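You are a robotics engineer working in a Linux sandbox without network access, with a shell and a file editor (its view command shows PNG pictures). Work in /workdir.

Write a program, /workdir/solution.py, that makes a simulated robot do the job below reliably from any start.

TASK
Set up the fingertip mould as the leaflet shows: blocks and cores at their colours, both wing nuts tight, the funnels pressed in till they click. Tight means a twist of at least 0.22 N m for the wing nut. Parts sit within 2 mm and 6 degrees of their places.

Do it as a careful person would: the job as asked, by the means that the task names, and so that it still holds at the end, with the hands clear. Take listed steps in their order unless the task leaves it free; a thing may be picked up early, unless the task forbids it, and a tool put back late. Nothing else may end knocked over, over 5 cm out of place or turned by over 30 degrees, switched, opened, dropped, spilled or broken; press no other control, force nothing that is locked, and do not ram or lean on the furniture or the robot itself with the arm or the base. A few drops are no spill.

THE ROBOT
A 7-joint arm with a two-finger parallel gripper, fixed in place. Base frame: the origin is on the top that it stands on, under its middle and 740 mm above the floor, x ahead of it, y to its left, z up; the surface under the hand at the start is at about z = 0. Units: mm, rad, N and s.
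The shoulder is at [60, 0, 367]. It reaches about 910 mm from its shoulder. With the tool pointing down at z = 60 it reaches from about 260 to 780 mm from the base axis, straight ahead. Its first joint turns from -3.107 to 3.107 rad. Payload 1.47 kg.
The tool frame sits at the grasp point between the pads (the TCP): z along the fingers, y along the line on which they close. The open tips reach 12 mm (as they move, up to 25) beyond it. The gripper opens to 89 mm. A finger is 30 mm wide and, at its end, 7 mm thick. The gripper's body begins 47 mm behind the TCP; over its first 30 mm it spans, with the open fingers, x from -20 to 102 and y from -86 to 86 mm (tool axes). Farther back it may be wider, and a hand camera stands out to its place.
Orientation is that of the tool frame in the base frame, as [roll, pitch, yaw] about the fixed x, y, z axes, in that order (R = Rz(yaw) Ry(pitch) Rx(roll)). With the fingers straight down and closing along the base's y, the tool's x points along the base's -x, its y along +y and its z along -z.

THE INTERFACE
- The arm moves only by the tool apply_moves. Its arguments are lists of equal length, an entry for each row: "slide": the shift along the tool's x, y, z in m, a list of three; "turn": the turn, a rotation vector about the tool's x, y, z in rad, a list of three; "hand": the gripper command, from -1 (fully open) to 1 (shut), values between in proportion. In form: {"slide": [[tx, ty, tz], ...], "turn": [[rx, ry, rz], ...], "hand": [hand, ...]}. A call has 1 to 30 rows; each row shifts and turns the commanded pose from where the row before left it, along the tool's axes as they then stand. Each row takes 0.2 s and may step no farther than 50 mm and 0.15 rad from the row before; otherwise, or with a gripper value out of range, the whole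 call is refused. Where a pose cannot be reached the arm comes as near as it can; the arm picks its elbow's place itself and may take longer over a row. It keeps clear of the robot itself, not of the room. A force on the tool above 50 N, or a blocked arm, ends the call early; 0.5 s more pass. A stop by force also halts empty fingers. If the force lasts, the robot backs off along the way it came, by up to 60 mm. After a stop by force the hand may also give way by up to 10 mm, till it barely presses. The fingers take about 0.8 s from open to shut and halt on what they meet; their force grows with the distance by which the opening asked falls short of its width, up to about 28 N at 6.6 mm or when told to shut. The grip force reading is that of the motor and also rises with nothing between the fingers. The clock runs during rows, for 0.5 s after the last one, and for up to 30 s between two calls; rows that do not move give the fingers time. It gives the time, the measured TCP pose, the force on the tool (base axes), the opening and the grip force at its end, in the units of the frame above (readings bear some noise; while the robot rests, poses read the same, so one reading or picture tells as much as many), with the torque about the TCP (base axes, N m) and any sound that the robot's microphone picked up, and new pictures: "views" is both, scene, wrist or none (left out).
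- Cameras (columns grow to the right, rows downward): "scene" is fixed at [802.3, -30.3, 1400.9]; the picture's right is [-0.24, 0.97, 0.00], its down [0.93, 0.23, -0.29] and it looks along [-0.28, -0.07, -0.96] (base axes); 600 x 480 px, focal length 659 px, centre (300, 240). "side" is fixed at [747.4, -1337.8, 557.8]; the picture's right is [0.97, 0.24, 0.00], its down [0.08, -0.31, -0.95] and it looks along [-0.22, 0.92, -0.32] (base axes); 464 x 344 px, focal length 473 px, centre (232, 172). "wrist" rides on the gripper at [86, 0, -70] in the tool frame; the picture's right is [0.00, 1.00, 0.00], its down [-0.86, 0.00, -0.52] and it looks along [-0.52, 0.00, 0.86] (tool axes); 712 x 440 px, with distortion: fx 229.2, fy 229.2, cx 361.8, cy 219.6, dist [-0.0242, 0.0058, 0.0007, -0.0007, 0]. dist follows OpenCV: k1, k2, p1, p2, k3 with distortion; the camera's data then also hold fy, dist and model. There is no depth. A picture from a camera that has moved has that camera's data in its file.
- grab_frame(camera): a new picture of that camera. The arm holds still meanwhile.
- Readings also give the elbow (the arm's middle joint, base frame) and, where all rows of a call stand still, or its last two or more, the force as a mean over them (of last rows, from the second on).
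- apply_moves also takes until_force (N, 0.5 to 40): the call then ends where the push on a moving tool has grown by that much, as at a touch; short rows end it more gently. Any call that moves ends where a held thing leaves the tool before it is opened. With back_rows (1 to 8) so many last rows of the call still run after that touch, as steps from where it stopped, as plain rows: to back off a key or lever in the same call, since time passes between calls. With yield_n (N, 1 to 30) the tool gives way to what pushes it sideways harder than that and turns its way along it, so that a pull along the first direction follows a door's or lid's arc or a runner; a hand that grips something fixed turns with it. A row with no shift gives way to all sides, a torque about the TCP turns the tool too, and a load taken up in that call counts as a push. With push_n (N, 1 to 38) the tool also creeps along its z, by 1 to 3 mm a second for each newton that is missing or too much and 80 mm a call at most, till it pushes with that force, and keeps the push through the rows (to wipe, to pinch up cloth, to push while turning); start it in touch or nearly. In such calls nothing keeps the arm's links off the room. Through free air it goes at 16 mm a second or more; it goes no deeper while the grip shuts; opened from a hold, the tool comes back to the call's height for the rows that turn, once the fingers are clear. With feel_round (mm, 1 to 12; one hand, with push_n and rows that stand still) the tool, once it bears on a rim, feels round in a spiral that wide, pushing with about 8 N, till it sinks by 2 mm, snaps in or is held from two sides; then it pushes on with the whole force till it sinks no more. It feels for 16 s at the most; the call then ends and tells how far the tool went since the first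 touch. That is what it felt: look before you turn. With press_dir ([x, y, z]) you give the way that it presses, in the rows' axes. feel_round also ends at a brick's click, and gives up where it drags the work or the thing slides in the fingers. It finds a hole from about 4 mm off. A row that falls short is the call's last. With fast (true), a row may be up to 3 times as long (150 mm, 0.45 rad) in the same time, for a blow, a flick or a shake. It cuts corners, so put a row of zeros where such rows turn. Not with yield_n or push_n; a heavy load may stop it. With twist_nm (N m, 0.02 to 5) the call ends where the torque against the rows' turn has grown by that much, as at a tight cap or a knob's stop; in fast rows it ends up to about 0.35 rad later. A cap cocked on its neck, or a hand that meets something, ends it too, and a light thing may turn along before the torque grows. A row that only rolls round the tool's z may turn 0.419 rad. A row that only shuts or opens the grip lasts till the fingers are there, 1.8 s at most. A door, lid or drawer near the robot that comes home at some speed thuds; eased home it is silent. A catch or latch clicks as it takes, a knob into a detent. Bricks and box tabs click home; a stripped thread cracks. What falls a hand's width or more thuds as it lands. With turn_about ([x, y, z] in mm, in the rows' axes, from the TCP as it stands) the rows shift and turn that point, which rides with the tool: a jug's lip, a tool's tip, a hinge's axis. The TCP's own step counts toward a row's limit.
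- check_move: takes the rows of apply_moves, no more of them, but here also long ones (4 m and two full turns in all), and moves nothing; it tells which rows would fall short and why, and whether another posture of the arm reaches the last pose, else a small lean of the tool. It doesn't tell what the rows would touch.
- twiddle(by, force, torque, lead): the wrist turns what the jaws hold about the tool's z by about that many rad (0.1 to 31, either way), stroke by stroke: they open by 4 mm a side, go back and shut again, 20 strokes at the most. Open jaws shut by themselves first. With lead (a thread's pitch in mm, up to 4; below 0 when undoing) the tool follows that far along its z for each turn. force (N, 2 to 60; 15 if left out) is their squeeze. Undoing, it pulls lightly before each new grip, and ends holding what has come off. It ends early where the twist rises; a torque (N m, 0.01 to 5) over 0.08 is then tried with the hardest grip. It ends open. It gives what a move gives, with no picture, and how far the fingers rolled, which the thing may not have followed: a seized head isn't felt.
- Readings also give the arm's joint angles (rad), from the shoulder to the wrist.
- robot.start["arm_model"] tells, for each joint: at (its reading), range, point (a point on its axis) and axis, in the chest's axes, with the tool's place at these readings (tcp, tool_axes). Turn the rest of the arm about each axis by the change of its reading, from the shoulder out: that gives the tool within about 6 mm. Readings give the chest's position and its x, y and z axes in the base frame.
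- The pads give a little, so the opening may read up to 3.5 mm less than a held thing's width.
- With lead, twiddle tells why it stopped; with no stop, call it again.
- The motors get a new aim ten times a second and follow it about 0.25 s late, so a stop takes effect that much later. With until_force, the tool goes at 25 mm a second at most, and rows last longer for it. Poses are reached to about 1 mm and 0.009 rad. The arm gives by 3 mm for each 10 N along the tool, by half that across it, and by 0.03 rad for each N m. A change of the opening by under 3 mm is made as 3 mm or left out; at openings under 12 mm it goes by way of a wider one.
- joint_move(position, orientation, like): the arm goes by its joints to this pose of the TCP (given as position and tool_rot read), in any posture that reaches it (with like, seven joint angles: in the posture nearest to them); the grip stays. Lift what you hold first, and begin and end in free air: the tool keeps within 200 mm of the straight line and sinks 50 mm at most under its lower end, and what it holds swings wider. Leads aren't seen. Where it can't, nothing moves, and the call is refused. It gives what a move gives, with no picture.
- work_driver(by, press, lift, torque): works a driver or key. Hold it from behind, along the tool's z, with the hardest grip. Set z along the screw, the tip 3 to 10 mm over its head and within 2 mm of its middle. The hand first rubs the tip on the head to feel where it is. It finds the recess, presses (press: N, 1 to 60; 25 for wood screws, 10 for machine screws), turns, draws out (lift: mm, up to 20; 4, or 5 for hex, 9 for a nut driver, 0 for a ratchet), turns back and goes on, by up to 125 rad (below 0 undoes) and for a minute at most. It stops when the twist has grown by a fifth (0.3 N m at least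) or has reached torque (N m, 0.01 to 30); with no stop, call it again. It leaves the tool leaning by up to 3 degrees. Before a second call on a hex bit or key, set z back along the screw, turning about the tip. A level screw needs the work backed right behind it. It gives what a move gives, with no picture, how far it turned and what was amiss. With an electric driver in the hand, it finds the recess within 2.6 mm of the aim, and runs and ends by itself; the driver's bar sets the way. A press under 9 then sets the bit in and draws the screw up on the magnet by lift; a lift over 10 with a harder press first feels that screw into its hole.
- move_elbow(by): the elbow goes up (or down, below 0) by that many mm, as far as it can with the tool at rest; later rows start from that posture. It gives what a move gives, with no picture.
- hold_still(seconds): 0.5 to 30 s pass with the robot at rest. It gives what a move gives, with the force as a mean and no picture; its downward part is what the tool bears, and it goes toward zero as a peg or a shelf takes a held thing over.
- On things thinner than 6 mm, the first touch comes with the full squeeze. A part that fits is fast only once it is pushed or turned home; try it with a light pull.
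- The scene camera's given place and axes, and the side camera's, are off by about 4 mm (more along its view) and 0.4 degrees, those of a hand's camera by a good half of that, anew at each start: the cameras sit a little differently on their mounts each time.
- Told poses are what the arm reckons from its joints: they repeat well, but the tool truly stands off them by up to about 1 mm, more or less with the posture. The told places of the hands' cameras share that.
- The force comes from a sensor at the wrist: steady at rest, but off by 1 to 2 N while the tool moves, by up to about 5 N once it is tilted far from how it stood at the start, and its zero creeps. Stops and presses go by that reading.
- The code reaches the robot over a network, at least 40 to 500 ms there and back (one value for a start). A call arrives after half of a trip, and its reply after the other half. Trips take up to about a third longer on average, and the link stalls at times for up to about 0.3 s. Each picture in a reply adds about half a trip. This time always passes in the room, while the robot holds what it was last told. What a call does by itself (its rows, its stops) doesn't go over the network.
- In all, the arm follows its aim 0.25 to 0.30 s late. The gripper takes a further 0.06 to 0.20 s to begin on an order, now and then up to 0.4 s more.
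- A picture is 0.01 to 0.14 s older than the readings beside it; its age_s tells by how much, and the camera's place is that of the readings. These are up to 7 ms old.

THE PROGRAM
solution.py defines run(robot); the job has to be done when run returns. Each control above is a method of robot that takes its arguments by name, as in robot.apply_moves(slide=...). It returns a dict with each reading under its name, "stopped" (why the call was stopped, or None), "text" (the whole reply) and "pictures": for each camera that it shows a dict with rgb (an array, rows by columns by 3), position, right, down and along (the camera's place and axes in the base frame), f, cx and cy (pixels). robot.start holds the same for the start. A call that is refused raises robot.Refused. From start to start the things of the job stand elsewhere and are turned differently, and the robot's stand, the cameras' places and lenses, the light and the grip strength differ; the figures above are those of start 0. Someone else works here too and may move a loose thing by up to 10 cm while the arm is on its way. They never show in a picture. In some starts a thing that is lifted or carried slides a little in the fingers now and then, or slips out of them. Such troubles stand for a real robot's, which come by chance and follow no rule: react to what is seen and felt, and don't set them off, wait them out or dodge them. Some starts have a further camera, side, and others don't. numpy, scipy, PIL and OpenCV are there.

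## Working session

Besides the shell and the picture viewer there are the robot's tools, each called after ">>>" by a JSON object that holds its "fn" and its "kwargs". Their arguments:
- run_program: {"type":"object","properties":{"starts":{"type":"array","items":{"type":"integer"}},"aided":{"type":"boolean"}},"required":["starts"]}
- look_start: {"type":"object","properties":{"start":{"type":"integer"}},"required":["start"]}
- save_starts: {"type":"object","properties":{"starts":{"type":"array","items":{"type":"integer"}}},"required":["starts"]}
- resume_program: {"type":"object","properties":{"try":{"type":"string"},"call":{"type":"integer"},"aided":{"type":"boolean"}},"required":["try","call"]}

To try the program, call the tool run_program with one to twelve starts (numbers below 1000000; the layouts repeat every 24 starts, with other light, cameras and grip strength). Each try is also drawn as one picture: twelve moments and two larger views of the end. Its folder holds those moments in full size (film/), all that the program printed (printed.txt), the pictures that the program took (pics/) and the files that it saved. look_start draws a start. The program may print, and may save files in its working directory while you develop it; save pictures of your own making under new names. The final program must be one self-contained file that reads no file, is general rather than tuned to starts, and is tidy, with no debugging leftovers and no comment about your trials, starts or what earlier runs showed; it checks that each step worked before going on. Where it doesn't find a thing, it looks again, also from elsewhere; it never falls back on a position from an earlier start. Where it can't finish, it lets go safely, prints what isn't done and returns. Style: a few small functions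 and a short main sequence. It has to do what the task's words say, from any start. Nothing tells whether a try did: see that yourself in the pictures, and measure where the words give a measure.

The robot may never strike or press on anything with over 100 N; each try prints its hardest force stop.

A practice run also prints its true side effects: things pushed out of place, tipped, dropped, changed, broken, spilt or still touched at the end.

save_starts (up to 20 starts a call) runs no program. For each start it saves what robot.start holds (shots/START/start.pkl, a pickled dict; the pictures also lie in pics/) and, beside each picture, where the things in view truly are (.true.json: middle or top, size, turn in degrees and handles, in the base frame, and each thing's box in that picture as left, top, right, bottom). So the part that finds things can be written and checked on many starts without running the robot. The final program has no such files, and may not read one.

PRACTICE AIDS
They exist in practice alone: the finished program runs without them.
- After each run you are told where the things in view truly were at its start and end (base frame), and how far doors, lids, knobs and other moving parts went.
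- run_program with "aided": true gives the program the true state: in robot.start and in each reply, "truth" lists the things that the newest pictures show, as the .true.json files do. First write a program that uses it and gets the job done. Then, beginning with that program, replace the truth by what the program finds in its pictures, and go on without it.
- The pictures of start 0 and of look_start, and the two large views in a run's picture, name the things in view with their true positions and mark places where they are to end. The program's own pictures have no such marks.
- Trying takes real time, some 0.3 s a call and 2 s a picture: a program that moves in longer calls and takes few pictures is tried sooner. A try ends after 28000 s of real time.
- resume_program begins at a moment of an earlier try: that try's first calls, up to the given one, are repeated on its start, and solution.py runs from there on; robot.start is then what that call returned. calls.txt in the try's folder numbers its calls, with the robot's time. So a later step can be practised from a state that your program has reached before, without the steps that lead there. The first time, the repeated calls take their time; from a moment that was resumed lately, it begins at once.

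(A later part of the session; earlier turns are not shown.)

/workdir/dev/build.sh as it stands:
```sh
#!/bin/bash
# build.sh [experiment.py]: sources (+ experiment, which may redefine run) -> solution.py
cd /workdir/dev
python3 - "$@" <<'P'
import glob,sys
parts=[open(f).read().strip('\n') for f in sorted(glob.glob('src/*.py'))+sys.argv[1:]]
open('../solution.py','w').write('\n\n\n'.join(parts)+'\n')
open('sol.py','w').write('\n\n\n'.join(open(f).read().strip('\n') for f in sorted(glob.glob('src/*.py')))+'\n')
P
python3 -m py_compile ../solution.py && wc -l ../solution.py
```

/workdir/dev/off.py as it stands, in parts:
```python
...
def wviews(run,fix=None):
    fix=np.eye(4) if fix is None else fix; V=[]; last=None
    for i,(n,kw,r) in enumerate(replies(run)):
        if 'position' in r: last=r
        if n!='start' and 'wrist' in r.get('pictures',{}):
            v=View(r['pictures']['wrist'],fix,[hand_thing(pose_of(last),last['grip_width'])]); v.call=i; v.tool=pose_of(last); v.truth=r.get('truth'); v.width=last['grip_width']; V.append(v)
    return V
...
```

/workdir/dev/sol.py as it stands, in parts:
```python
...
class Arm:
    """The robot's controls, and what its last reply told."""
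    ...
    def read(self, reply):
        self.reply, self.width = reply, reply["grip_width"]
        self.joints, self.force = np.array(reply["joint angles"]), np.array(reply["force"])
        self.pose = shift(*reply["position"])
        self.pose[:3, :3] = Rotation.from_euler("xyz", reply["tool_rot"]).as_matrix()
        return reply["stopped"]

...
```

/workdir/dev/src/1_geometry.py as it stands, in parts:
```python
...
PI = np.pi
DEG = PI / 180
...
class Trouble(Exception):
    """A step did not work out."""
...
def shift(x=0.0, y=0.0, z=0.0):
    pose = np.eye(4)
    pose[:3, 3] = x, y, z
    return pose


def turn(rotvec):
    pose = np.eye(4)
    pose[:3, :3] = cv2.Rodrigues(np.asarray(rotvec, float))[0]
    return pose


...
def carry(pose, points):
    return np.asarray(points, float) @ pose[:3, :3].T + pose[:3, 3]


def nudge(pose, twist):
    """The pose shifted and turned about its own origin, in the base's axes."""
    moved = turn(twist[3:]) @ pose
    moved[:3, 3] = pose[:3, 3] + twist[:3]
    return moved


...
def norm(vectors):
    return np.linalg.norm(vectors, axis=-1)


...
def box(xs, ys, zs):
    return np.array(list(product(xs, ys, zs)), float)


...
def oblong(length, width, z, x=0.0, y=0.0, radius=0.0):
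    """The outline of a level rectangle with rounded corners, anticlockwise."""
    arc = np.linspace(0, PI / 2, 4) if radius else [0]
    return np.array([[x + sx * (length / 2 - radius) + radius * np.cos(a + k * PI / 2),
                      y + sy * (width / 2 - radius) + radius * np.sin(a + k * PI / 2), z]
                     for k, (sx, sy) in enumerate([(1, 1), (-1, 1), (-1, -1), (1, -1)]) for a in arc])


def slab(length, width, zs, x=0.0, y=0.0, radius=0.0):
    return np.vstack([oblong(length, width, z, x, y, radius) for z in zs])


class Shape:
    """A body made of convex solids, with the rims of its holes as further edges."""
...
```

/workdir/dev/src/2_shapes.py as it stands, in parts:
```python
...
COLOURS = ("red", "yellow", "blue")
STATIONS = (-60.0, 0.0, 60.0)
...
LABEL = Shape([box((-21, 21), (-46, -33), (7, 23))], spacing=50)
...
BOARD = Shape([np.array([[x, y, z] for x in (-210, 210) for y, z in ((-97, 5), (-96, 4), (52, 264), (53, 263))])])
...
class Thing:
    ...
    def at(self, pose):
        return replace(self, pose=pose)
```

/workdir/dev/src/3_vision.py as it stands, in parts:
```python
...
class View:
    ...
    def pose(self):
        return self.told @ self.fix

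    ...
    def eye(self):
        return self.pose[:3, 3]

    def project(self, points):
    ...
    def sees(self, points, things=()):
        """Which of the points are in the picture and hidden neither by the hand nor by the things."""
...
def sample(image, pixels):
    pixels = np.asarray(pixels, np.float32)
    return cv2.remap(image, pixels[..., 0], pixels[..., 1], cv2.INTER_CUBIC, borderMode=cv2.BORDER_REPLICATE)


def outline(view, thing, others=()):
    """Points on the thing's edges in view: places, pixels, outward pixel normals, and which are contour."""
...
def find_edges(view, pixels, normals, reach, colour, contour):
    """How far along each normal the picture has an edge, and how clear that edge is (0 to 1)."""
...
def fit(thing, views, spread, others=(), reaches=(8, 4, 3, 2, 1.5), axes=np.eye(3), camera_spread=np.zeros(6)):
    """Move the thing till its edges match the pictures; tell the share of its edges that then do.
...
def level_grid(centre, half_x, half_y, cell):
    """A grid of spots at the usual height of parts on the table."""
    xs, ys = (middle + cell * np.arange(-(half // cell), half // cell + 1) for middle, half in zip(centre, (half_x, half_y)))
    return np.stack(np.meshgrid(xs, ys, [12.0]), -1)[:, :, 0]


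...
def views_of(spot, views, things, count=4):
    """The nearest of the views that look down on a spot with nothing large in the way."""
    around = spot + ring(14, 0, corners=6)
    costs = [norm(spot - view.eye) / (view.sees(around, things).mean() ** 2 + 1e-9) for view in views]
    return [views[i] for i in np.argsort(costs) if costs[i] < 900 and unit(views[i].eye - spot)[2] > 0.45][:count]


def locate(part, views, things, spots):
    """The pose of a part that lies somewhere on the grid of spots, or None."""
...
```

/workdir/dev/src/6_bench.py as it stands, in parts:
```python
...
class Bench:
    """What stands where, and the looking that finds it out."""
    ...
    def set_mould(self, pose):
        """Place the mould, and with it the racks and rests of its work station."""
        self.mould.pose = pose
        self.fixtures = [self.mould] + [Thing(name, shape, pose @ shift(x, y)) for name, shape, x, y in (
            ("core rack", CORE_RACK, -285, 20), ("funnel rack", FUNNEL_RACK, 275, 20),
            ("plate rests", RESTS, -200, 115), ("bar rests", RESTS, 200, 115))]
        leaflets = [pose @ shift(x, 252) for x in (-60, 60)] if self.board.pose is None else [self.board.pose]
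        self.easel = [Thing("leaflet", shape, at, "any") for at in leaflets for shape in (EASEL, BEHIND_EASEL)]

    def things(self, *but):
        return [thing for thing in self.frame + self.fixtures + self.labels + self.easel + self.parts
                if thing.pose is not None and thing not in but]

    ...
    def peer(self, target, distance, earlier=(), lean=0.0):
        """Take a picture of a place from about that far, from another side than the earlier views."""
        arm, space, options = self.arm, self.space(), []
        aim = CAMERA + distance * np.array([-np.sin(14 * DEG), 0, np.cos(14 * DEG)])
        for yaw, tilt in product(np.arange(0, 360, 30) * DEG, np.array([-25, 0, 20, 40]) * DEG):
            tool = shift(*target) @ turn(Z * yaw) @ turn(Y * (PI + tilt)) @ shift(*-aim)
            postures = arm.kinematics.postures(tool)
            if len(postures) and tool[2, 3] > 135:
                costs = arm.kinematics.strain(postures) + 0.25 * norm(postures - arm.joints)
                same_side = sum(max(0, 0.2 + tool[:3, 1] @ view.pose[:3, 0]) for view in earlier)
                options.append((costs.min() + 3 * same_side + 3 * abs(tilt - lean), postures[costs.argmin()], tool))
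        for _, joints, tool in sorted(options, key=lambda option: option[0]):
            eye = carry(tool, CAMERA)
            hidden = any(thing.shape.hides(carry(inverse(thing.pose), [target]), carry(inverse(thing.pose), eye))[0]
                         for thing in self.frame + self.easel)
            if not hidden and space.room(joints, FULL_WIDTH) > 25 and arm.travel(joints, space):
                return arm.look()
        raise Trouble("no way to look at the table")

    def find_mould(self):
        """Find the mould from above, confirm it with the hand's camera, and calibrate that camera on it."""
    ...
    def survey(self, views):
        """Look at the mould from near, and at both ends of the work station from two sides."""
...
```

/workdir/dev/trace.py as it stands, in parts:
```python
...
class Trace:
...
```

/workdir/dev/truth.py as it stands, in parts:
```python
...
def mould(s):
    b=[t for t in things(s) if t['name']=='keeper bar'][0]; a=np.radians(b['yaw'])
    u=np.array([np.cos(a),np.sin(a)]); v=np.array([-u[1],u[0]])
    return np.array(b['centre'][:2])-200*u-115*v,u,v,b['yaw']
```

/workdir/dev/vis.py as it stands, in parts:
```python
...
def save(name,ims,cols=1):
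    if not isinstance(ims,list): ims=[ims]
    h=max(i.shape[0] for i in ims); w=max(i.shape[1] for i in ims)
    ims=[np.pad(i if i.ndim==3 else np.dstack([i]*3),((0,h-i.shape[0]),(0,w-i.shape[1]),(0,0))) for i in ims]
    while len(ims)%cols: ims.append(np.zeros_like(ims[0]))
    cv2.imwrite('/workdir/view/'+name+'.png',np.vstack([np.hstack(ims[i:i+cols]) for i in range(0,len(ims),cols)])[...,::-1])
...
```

```bash
cd /workdir/dev; python3 - <<'E'
s=open('src/6_bench.py').read()
s+='''
    def read_labels(self, views):
        """Which colour each station of the mould has."""
        self.labels = []
        for x in STATIONS:
            spots = carry(self.mould.pose, box(x + np.array([-9, 0, 9]), [-39.5], [8]))
            votes = {colour: sum(sample(view.masks[colour], view.project(spots)[None])[0] @ view.sees(spots, [self.mould])
                                 for view in views) for colour in COLOURS}
            self.labels.append(Thing("label", LABEL, self.mould.pose @ shift(x), max(votes, key=votes.get)))
        if len({label.colour for label in self.labels}) < len(COLOURS):
            raise Trouble("the colours on the mould could not be read")

    def find_leaflet(self, views):
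        boards = [Thing("leaflet", BOARD, self.mould.pose @ shift(x, 267), "grey") for x in range(-96, 97, 12)]
        shares = [fit(board, views, [8, 10, 1, 0.001, 0.001, 0.05], self.frame, (10, 6, 4, 3, 2)) for board in boards]
        if max(shares) > 0.68:
            self.board = boards[np.argmax(shares)]
            self.set_mould(self.mould.pose)

    def take_stock(self, views):
        """Find in the views the parts whose places are not known."""
        for part, x in ((self.plate, -200), (self.bar, 200)):
            if part.pose is None:
                part.pose = self.mould.pose @ shift(x, 115, 12)
                if not self.confirm(part, views_of(part.middle, views, self.frame + self.easel)):
                    part.pose = None
        spots = carry(self.mould.pose, level_grid((0, 0), 560, 340, 4))
        for part in self.parts:
            if part.pose is None:
                part.pose = locate(part, views, self.things(), spots)

    def confirm(self, part, views, spread=(5, 5, 1.5, 0.02, 0.02, 0.08)):
        """Refine a part's pose from the views if they show it about there; tell whether they do."""
        there = part.at(part.pose)
        if views and fit(there, views, spread, self.things(part)) > 0.45:
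            part.pose = there.pose
            return True
        return False
'''
s=s.replace("(-60, 60)] if self.board","(-90, 90)] if self.board").replace("if len(postures) and tool[2, 3] > 135:","if len(postures) and tool[2, 3] > 55:")
open('src/6_bench.py','w').write(s)
E
cat > e3.py <<'E'
def run(robot):
    t=_time.time(); robot=Trace(robot); a=Arm(robot); b=Bench(a)
    V=b.survey(b.find_mould()); b.read_labels(V); b.find_leaflet(V); b.take_stock(V)
    print([l.colour for l in b.labels],[p.name for p in b.parts if p.pose is None],round(_time.time()-t))
    n=len(V); idx={}
    for i,p in enumerate(b.parts):
        if i<2 or i in (9,11,12): continue
        W=[]
        for lean in (40,40,20,40,0):
            try: W.append(b.peer(p.middle,150,W[-3:],lean*DEG))
            except Trouble as e: print(p.name,e)
        idx[i]=list(range(n,n+len(W))); n+=len(W)
    _pk.dump(dict(mould=b.mould.pose,fix=a.camera_fix,parts=[p.pose for p in b.parts],idx=idx),open('cal.pkl','wb'))
E
./build.sh trace.py e3.py
```

```text
904 ../solution.py
```

>>> {"fn": "run_program", "kwargs": {"starts": [12], "aided": true}}

```text
start 12: the program ran to its end; ended at 225 s after 124 calls; force stops 0; side effects: none; picture: runs/011_start12/film.png
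truly, at the start (base frame, mm): cavity block middle [216.0, 366.0, 18.0], turned -90.0 degrees; finger core middle [198.0, 159.0, 21.0], turned 150.0 degrees; cavity block middle [187.0, 459.0, 18.0], turned -92.0 degrees; finger core middle [487.0, 421.0, 21.0], turned 130.0 degrees; cavity block middle [146.0, 234.0, 18.0], turned -163.0 degrees; finger core middle [245.0, 267.0, 21.0], turned -131.0 degrees; core plate middle [425.0, 280.0, 16.0], turned -90.0 degrees; keeper bar middle [425.0, -120.0, 17.0], turned -90.0 degrees; wing nut middle [201.0, -176.0, 9.0], turned 76.0 degrees; wing nut middle [229.0, -264.0, 9.0], turned 20.0 degrees; pouring funnel middle [363.0, -184.0, 11.0], turned -23.0 degrees; pouring funnel middle [248.0, -131.0, 11.0], turned -166.0 degrees; pouring funnel middle [504.0, -217.0, 11.0], turned -44.0 degrees; leaflet middle [578.0, 109.0, 133.0], turned -88.0 degrees
truly, at the end (base frame, mm): cavity block middle [216.0, 366.0, 18.0], turned -90.0 degrees; finger core middle [198.0, 159.0, 21.0], turned 150.0 degrees; cavity block middle [187.0, 459.0, 18.0], turned -92.0 degrees; finger core middle [487.0, 421.0, 21.0], turned 130.0 degrees; cavity block middle [146.0, 234.0, 18.0], turned -163.0 degrees; finger core middle [245.0, 267.0, 21.0], turned -131.0 degrees; core plate middle [425.0, 280.0, 16.0], turned -90.0 degrees; keeper bar middle [425.0, -120.0, 17.0], turned -90.0 degrees; wing nut middle [201.0, -176.0, 9.0], turned 76.0 degrees; wing nut middle [229.0, -264.0, 9.0], turned 20.0 degrees; pouring funnel middle [363.0, -184.0, 11.0], turned -23.0 degrees; pouring funnel middle [248.0, -131.0, 11.0], turned -166.0 degrees; pouring funnel middle [504.0, -217.0, 11.0], turned -44.0 degrees; leaflet middle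 [578.0, 109.0, 133.0], turned -88.0 degrees
['red', 'yellow', 'blue'] [] 45
```

```bash
cd /workdir/dev; cat >> off.py <<'E'
def closeups(run):
    c=pickle.load(open(glob.glob(f'/workdir/runs/{run}*')[0]+'/cal.pkl','rb')); V=wviews(run,c['fix']); b=Bench(None); b.set_mould(c['mould'])
    for p,q in zip(b.parts,c['parts']): p.pose=q
    return b,{i:[V[k] for k in ks] for i,ks in c['idx'].items()}
def zoom(view,things,P,half=45,z=4,gain=1.0):
    c=np.round(view.project(np.array(P,float)))-half
    im=cv2.warpAffine(np.clip(view.rgb*gain,0,255).astype(np.uint8),np.array([[1/z,0,c[0]],[0,1/z,c[1]]]),(2*half*z,2*half*z),flags=cv2.INTER_CUBIC|cv2.WARP_INVERSE_MAP)
    for t in things:
        for p in (outline(view,t,[o for o in things if o is not t])[1]-c)*z: cv2.circle(im,(int(p[0]*16),int(p[1]*16)),12,(0,255,0) if t.colour=='red' else (255,0,255),-1,cv2.LINE_AA,shift=4)
    return im
E
cat > t1.py <<'E'
from off import *
b,C=closeups('011'); ims=[]
for i in (2,3,4,5,6,7):
    p=b.parts[i]; print(p.name,fit(p,C[i],[3,3,2,.05,.05,.1]),p.middle,p.pose[:3,2])
    ims+=[zoom(v,[p],p.middle,*((60,3) if i<5 else (45,4)),gain=1.3) for v in C[i][:4]]
vis.save('a',ims[:12],4); vis.save('b',ims[12:],4)
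E
python3 t1.py
```

```text
red block 0.7547131180763245 [215.045 365.576  18.274] [ 0.005 -0.005 -1.   ]
yellow block 0.762819230556488 [186.373 458.516  18.347] [-0.012  0.006 -1.   ]
blue block 0.4330490827560425 [144.98  234.666  17.685] [-0.025  0.05  -0.998]
red core 0.773206889629364 [196.846 158.487  20.429] [-0.008  0.003  1.   ]
yellow core 0.5833578109741211 [485.766 421.159  21.424] [-0.018 -0.007  1.   ]
blue core 0.6432272791862488 [244.837 266.987  20.992] [-0.009 -0.002  1.   ]
```

View /workdir/view/a.png

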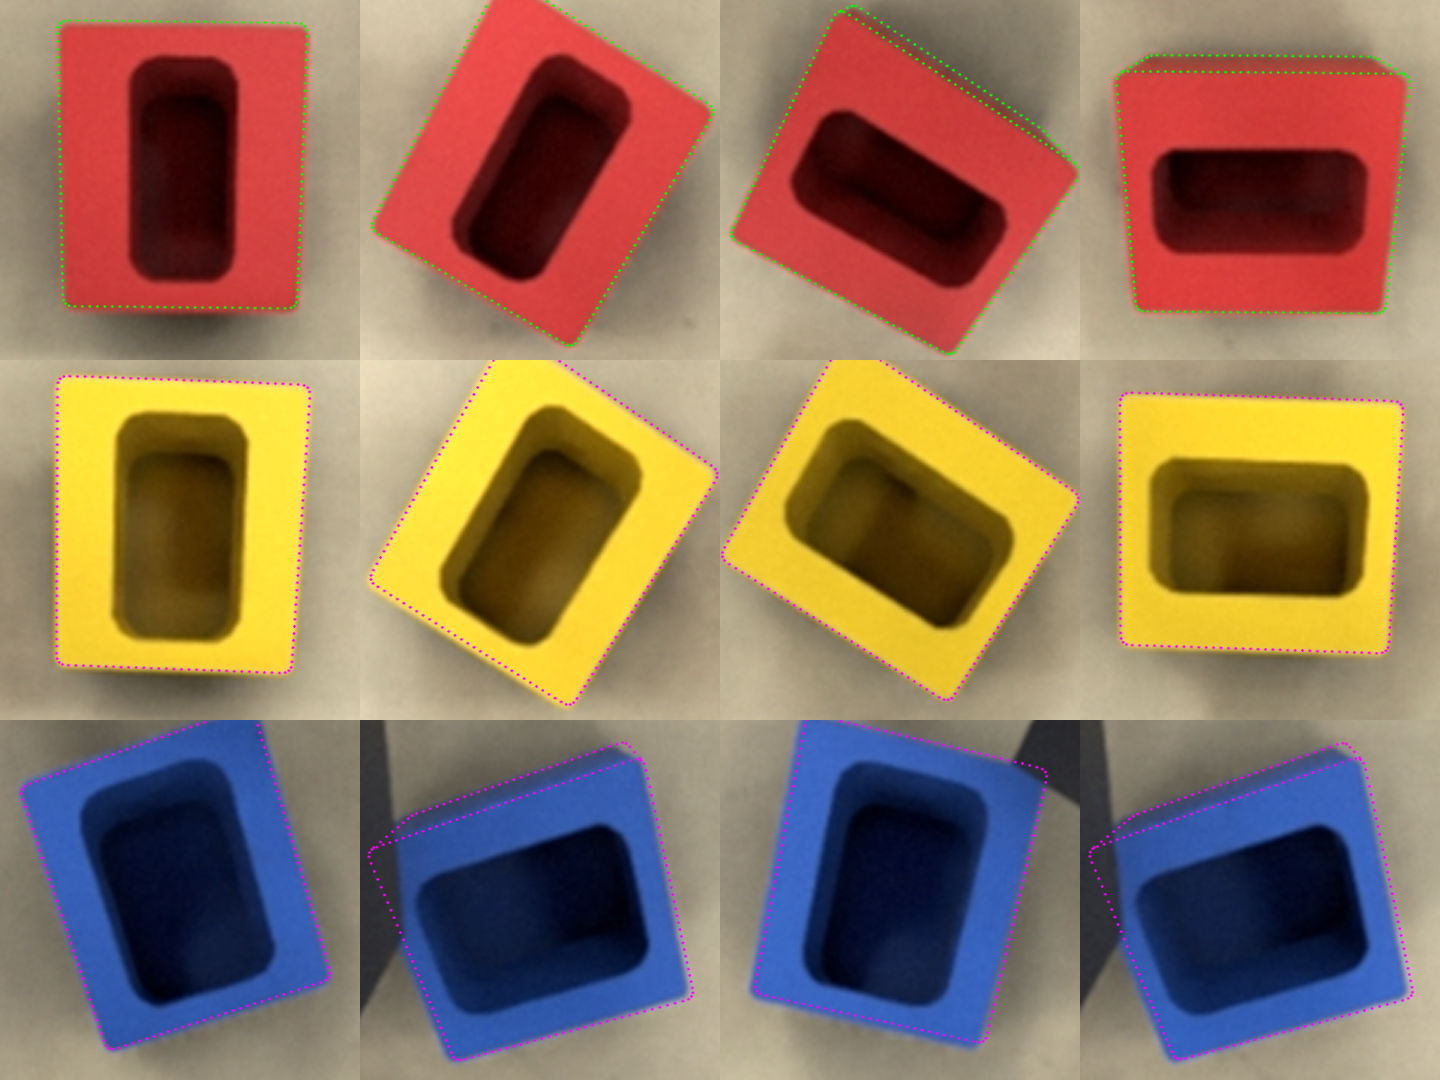

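View /workdir/view/b.png

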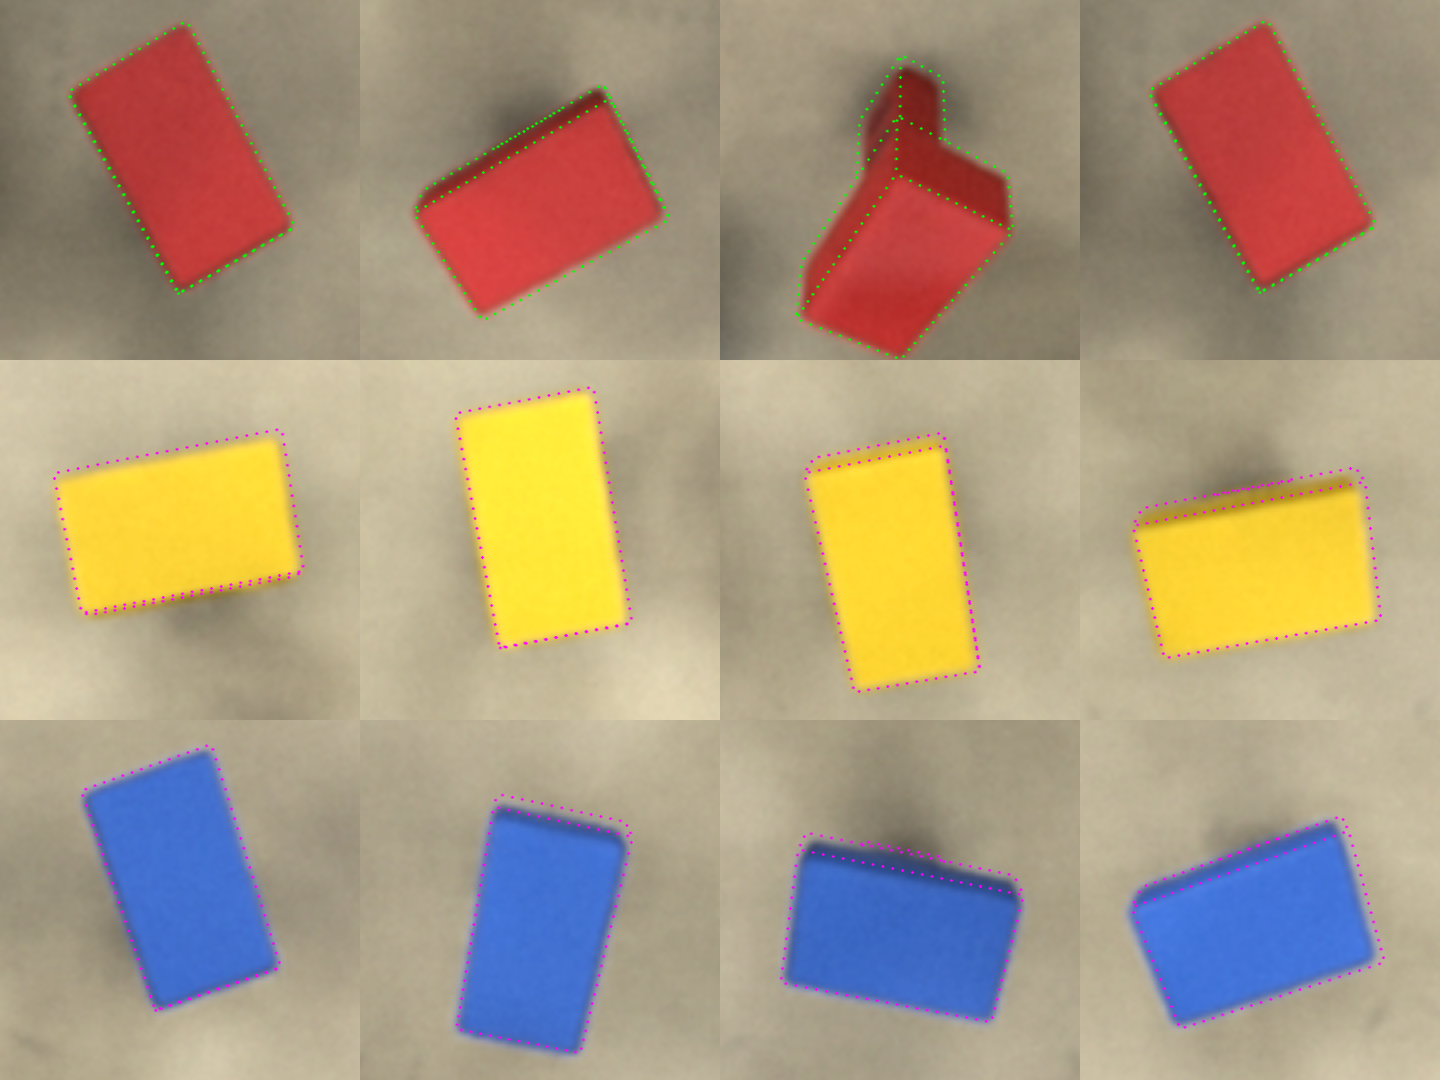

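```bash
cd /workdir/dev; sed -i 's/if i<2 or i in (9,11,12): continue/if i not in (2,3,5,6,7,8,10): continue/; s/for lean in (40,40,20,40,0):/for lean in (-25,-25,-25,-25,-25):/; s/p.middle,150,/p.middle,160,/' e3.py; ./build.sh trace.py e3.py
```

```text
904 ../solution.py
```

>>> {"fn": "run_program", "kwargs": {"starts": [12], "aided": true}}

```text
start 12: the program ran to its end; ended at 173 s after 101 calls; force stops 0; side effects: none; picture: runs/012_start12/film.png
truly, at the start (base frame, mm): cavity block middle [216.0, 366.0, 18.0], turned -90.0 degrees; finger core middle [198.0, 159.0, 21.0], turned 150.0 degrees; cavity block middle [187.0, 459.0, 18.0], turned -92.0 degrees; finger core middle [487.0, 421.0, 21.0], turned 130.0 degrees; cavity block middle [146.0, 234.0, 18.0], turned -163.0 degrees; finger core middle [245.0, 267.0, 21.0], turned -131.0 degrees; core plate middle [425.0, 280.0, 16.0], turned -90.0 degrees; keeper bar middle [425.0, -120.0, 17.0], turned -90.0 degrees; wing nut middle [201.0, -176.0, 9.0], turned 76.0 degrees; wing nut middle [229.0, -264.0, 9.0], turned 20.0 degrees; pouring funnel middle [363.0, -184.0, 11.0], turned -23.0 degrees; pouring funnel middle [248.0, -131.0, 11.0], turned -166.0 degrees; pouring funnel middle [504.0, -217.0, 11.0], turned -44.0 degrees; leaflet middle [578.0, 109.0, 133.0], turned -88.0 degrees
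truly, at the end (base frame, mm): cavity block middle [216.0, 366.0, 18.0], turned -90.0 degrees; finger core middle [198.0, 159.0, 21.0], turned 150.0 degrees; cavity block middle [187.0, 459.0, 18.0], turned -92.0 degrees; finger core middle [487.0, 421.0, 21.0], turned 130.0 degrees; cavity block middle [146.0, 234.0, 18.0], turned -163.0 degrees; finger core middle [245.0, 267.0, 21.0], turned -131.0 degrees; core plate middle [425.0, 280.0, 16.0], turned -90.0 degrees; keeper bar middle [425.0, -120.0, 17.0], turned -90.0 degrees; wing nut middle [201.0, -176.0, 9.0], turned 76.0 degrees; wing nut middle [229.0, -264.0, 9.0], turned 20.0 degrees; pouring funnel middle [363.0, -184.0, 11.0], turned -23.0 degrees; pouring funnel middle [248.0, -131.0, 11.0], turned -166.0 degrees; pouring funnel middle [504.0, -217.0, 11.0], turned -44.0 degrees; leaflet middle [578.0, 109.0, 133.0], turned -88.0 degrees
['red', 'yellow', 'blue'] [] 47
```

```bash
cd /workdir/dev; cat > t1.py <<'E'
from off import *
b,C=closeups('012'); ims=[]
for i in (2,3,5,6,7):
    p=b.parts[i]; print(p.name,fit(p,C[i],[3,3,2,.05,.05,.1]),p.middle,p.pose[:3,2])
    ims+=[zoom(v,[p],p.middle,*((60,2) if i<5 else (40,4)),gain=1.4) for v in C[i][:5]]
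vis.save('a',ims[:10],5); vis.save('b',ims[10:],5)
E
python3 t1.py
```

```text
red block 0.8157824277877808 [214.558 365.774  18.588] [-0.008 -0.    -1.   ]
yellow block 0.8332918286323547 [186.257 458.431  18.567] [-0.002 -0.004 -1.   ]
red core 0.5465601682662964 [196.249 157.93   21.31 ] [ 0.025 -0.001  1.   ]
yellow core 0.522756814956665 [486.229 420.705  20.959] [-0.028  0.011  1.   ]
blue core 0.4989220201969147 [244.823 267.071  20.972] [-0.028 -0.002  1.   ]
```

View /workdir/view/a.png

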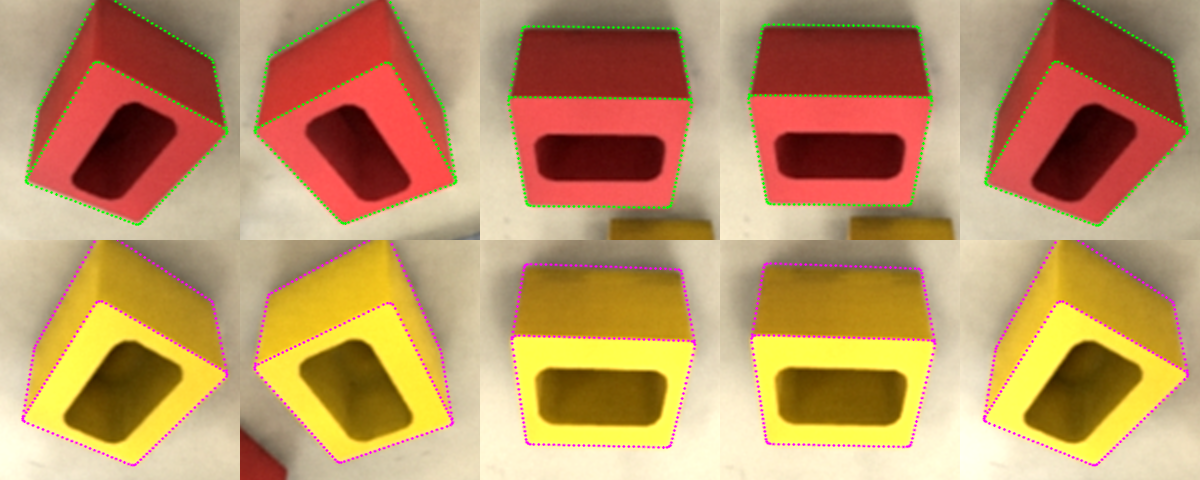

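View /workdir/view/b.png

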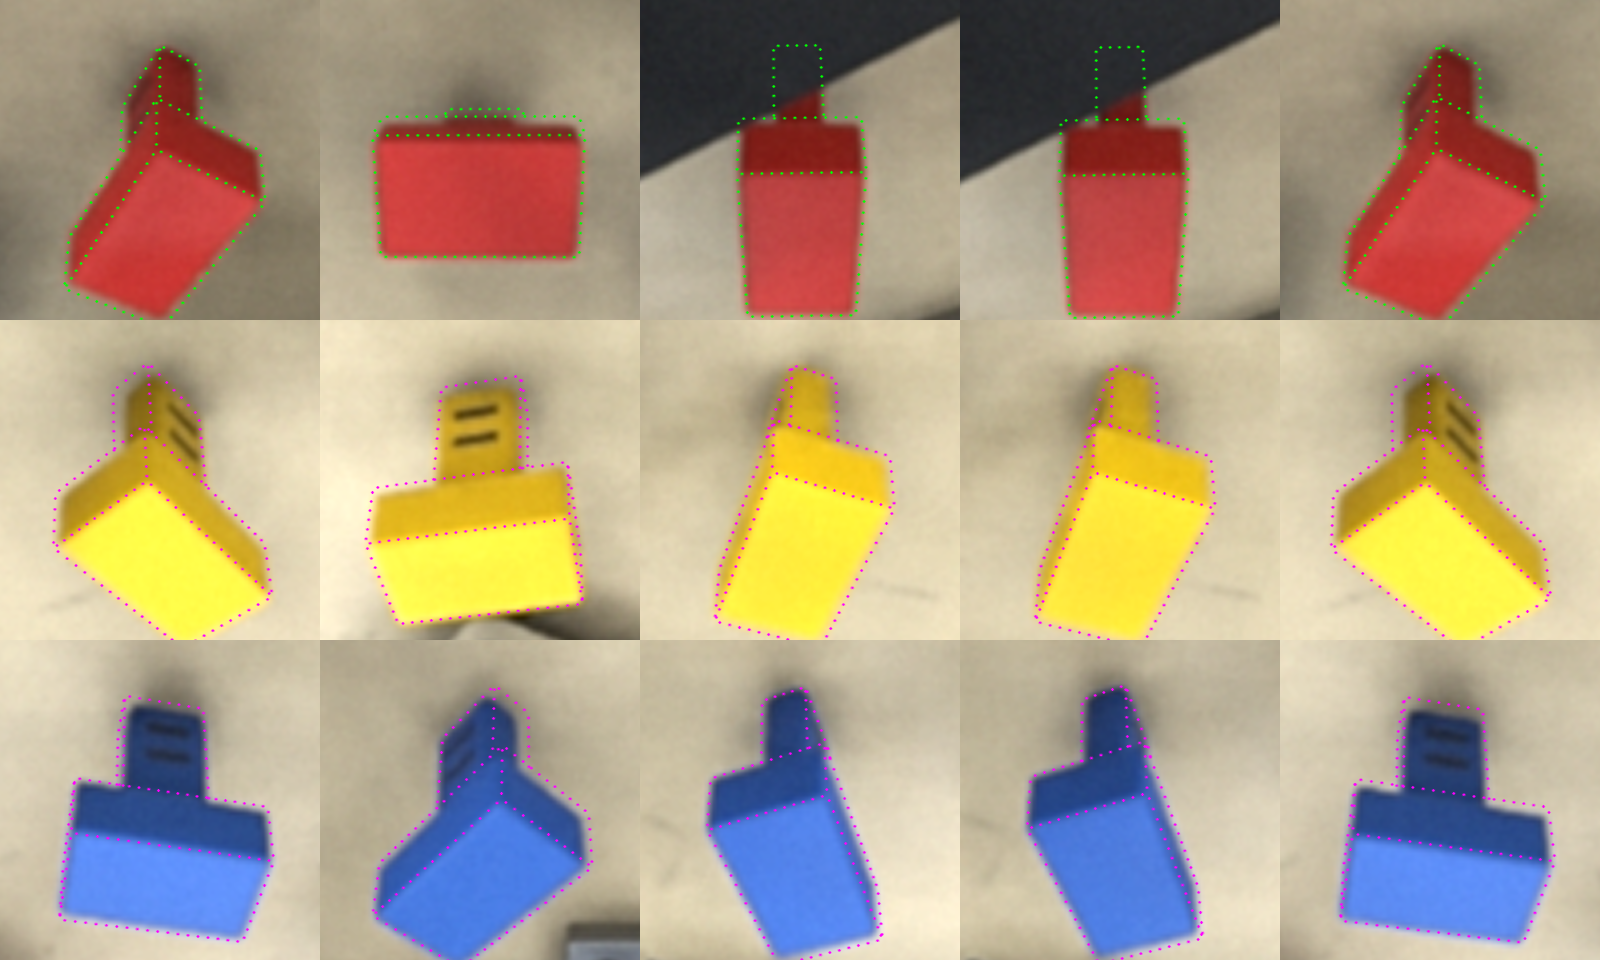

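```bash
cd /workdir/dev; cat > bundle.py <<'E'
from off import *
from scipy.optimize import least_squares
def bundle(make,p0,groups,rounds=3,sig=0.4):
    "groups: list of (thing, views, others). returns params"
    p=np.array(p0,float); nv=sum(len(g[1]) for g in groups); x=np.concatenate([p,np.zeros(6*len(groups)+3*nv)]); n=len(p)
    def each(x):
        sh=make(x[:n]); k=n+6*len(groups)
        for gi,(t,V,O) in enumerate(groups):
            pose=nudge(t.pose,x[n+6*gi:n+6*gi+6]*[1,1,1,.02,.02,.02])
            for v in V:
                yield v,Thing('t',sh,nudge(pose,np.r_[x[k:k+3],0,0,0]),t.colour),O; k+=3
    for r in range(rounds):
        obs=[]
        for v,t,O in each(x):
            P,px,nn,c=outline(v,t,O); m,w=find_edges(v,px,nn,[3,2,1.5,1.5][r],t.colour,c); ok=w>.5
            obs.append((px[ok]+m[ok,None]*nn[ok],nn[ok]))
        def res(x):
            out=[]
            for (v,t,O),(q,qn) in zip(each(x),obs):
                P,px,nn,c=outline(v,t,()); 
                d=norm(q[:,None]-px[None])+8*(1-abs(qn@nn.T)); j=d.argmin(1)
                out.append(((q-px[j])*nn[j]).sum(1)*np.sign((qn*nn[j]).sum(1)))
            return np.concatenate(out+[x[-3*nv:]/sig*0.6])
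        f0=res(x); J=np.array([(res(x+0.1*e)-res(x-0.1*e))/0.2 for e in np.eye(len(x))]).T
        dx=np.zeros(len(x))
        for _ in range(5):
            w=1/(1+((f0+J@dx)/.5)**2); w[-3*nv:]=1; H=J.T*w@J+0.2*np.eye(len(x)); dx=-np.linalg.solve(H,J.T*w@f0)
        x=x+dx
        print(r,x[:n].round(2),'sd',(np.sqrt(np.diag(np.linalg.inv(H)))[:n]*.5).round(2),'med',np.median(abs(f0)).round(2),flush=True)
    print('view offsets rms',x[-3*nv:].reshape(-1,3).std(0))
    return x[:n],list(each(x))
E
cat > t1.py <<'E'
from bundle import *
b,C=closeups('012'); b1,C1=closeups('011')
for i,yaw in ((5,150),(6,130),(7,-131)):
    p=b.parts[i]
    print(p.name,[round((v.eye-p.middle)@[-np.sin(yaw*DEG),np.cos(yaw*DEG),0]) for v in C[i]])
G=[]
for i in (5,6,7):
    p=b.parts[i]; V=[C[i][k] for k in (0,1,2)]+[C1[i][0]]; fit(p,V,[3,3,2,.01,.01,.1],b.frame); G.append((p,V,b.frame))
mk=lambda a: Shape([slab(a[0],a[1],(a[2],42)),np.vstack([oblong(a[3],a[4],a[2]),oblong(a[5],a[6],a[7])])],spacing=99)
a,E=bundle(mk,[30,18,30.5,13,7,13,7,0.5],G)
vis.save('b',[zoom(v,[t],t.middle,40,4,gain=1.4) for v,t,O in E][4:],4)
for i in (2,3,4):
    p=b1.parts[i]; p.pose=p.pose@shift(z=36)@turn(X*PI) if p.pose[2,2]<0 else p.pose
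    V=C1[i][:2]+C.get(i,C1[i][2:])[:3]; fit(p,V,[3,3,2,.01,.01,.1],b.frame)
    bundle(lambda a: Shape([slab(a[0],a[1],(a[2],36),radius=1)],[oblong(a[3],a[4],36,a[5],a[6],radius=5)],spacing=99),[44,50,0,11+4*i,39.5,0,0],[(p,V,b.frame)],2)
E
python3 t1.py
```

```text
red core [-49, 38, 1, 1, -49]
yellow core [63, -96, 34, 34, 64]
blue core [96, -66, -33, -33, 96]
0 [29.74 17.64 31.28 13.01  6.65 12.64  6.85  0.35] sd [0.04 0.03 0.06 0.14 0.35 0.14 0.11 0.13] med 0.49
1 [29.7  17.61 31.27 13.06  6.65 12.55  6.98  0.56] sd [0.04 0.03 0.06 0.11 0.18 0.1  0.08 0.12] med 0.17
2 [29.63 17.58 31.24 13.11  6.95 12.69  6.81  0.77] sd [0.04 0.03 0.06 0.34 0.35 0.14 0.1  0.14] med 0.15
view offsets rms [0.301 0.32  0.267]
0 [43.95 49.89  1.23 19.29 39.3   0.02  0.02] sd [0.07 0.08 0.1  0.05 0.08 0.03 0.04] med 0.41
1 [43.91 49.86  1.19 19.29 39.26  0.03  0.02] sd [0.07 0.08 0.09 0.05 0.08 0.03 0.04] med 0.13
view offsets rms [0.418 0.234 0.362]
0 [43.98 49.89  1.38 23.29 39.25  0.05  0.04] sd [0.08 0.09 0.11 0.06 0.09 0.03 0.03] med 0.36
1 [43.98 49.9   1.45 23.3  39.24  0.06  0.03] sd [0.05 0.06 0.09 0.05 0.07 0.03 0.03] med 0.13
view offsets rms [0.358 0.147 0.33 ]
0 [43.8  49.79  0.24 27.41 39.33  0.09 -0.03] sd [0.13 0.14 0.99 0.08 0.12 0.02 0.03] med 0.78
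1 [43.81 49.81  0.43 27.42 39.34  0.09 -0.03] sd [0.16 0.19 1.   0.11 0.15 0.02 0.03] med 0.12
view offsets rms [0.252 0.797 0.361]
```

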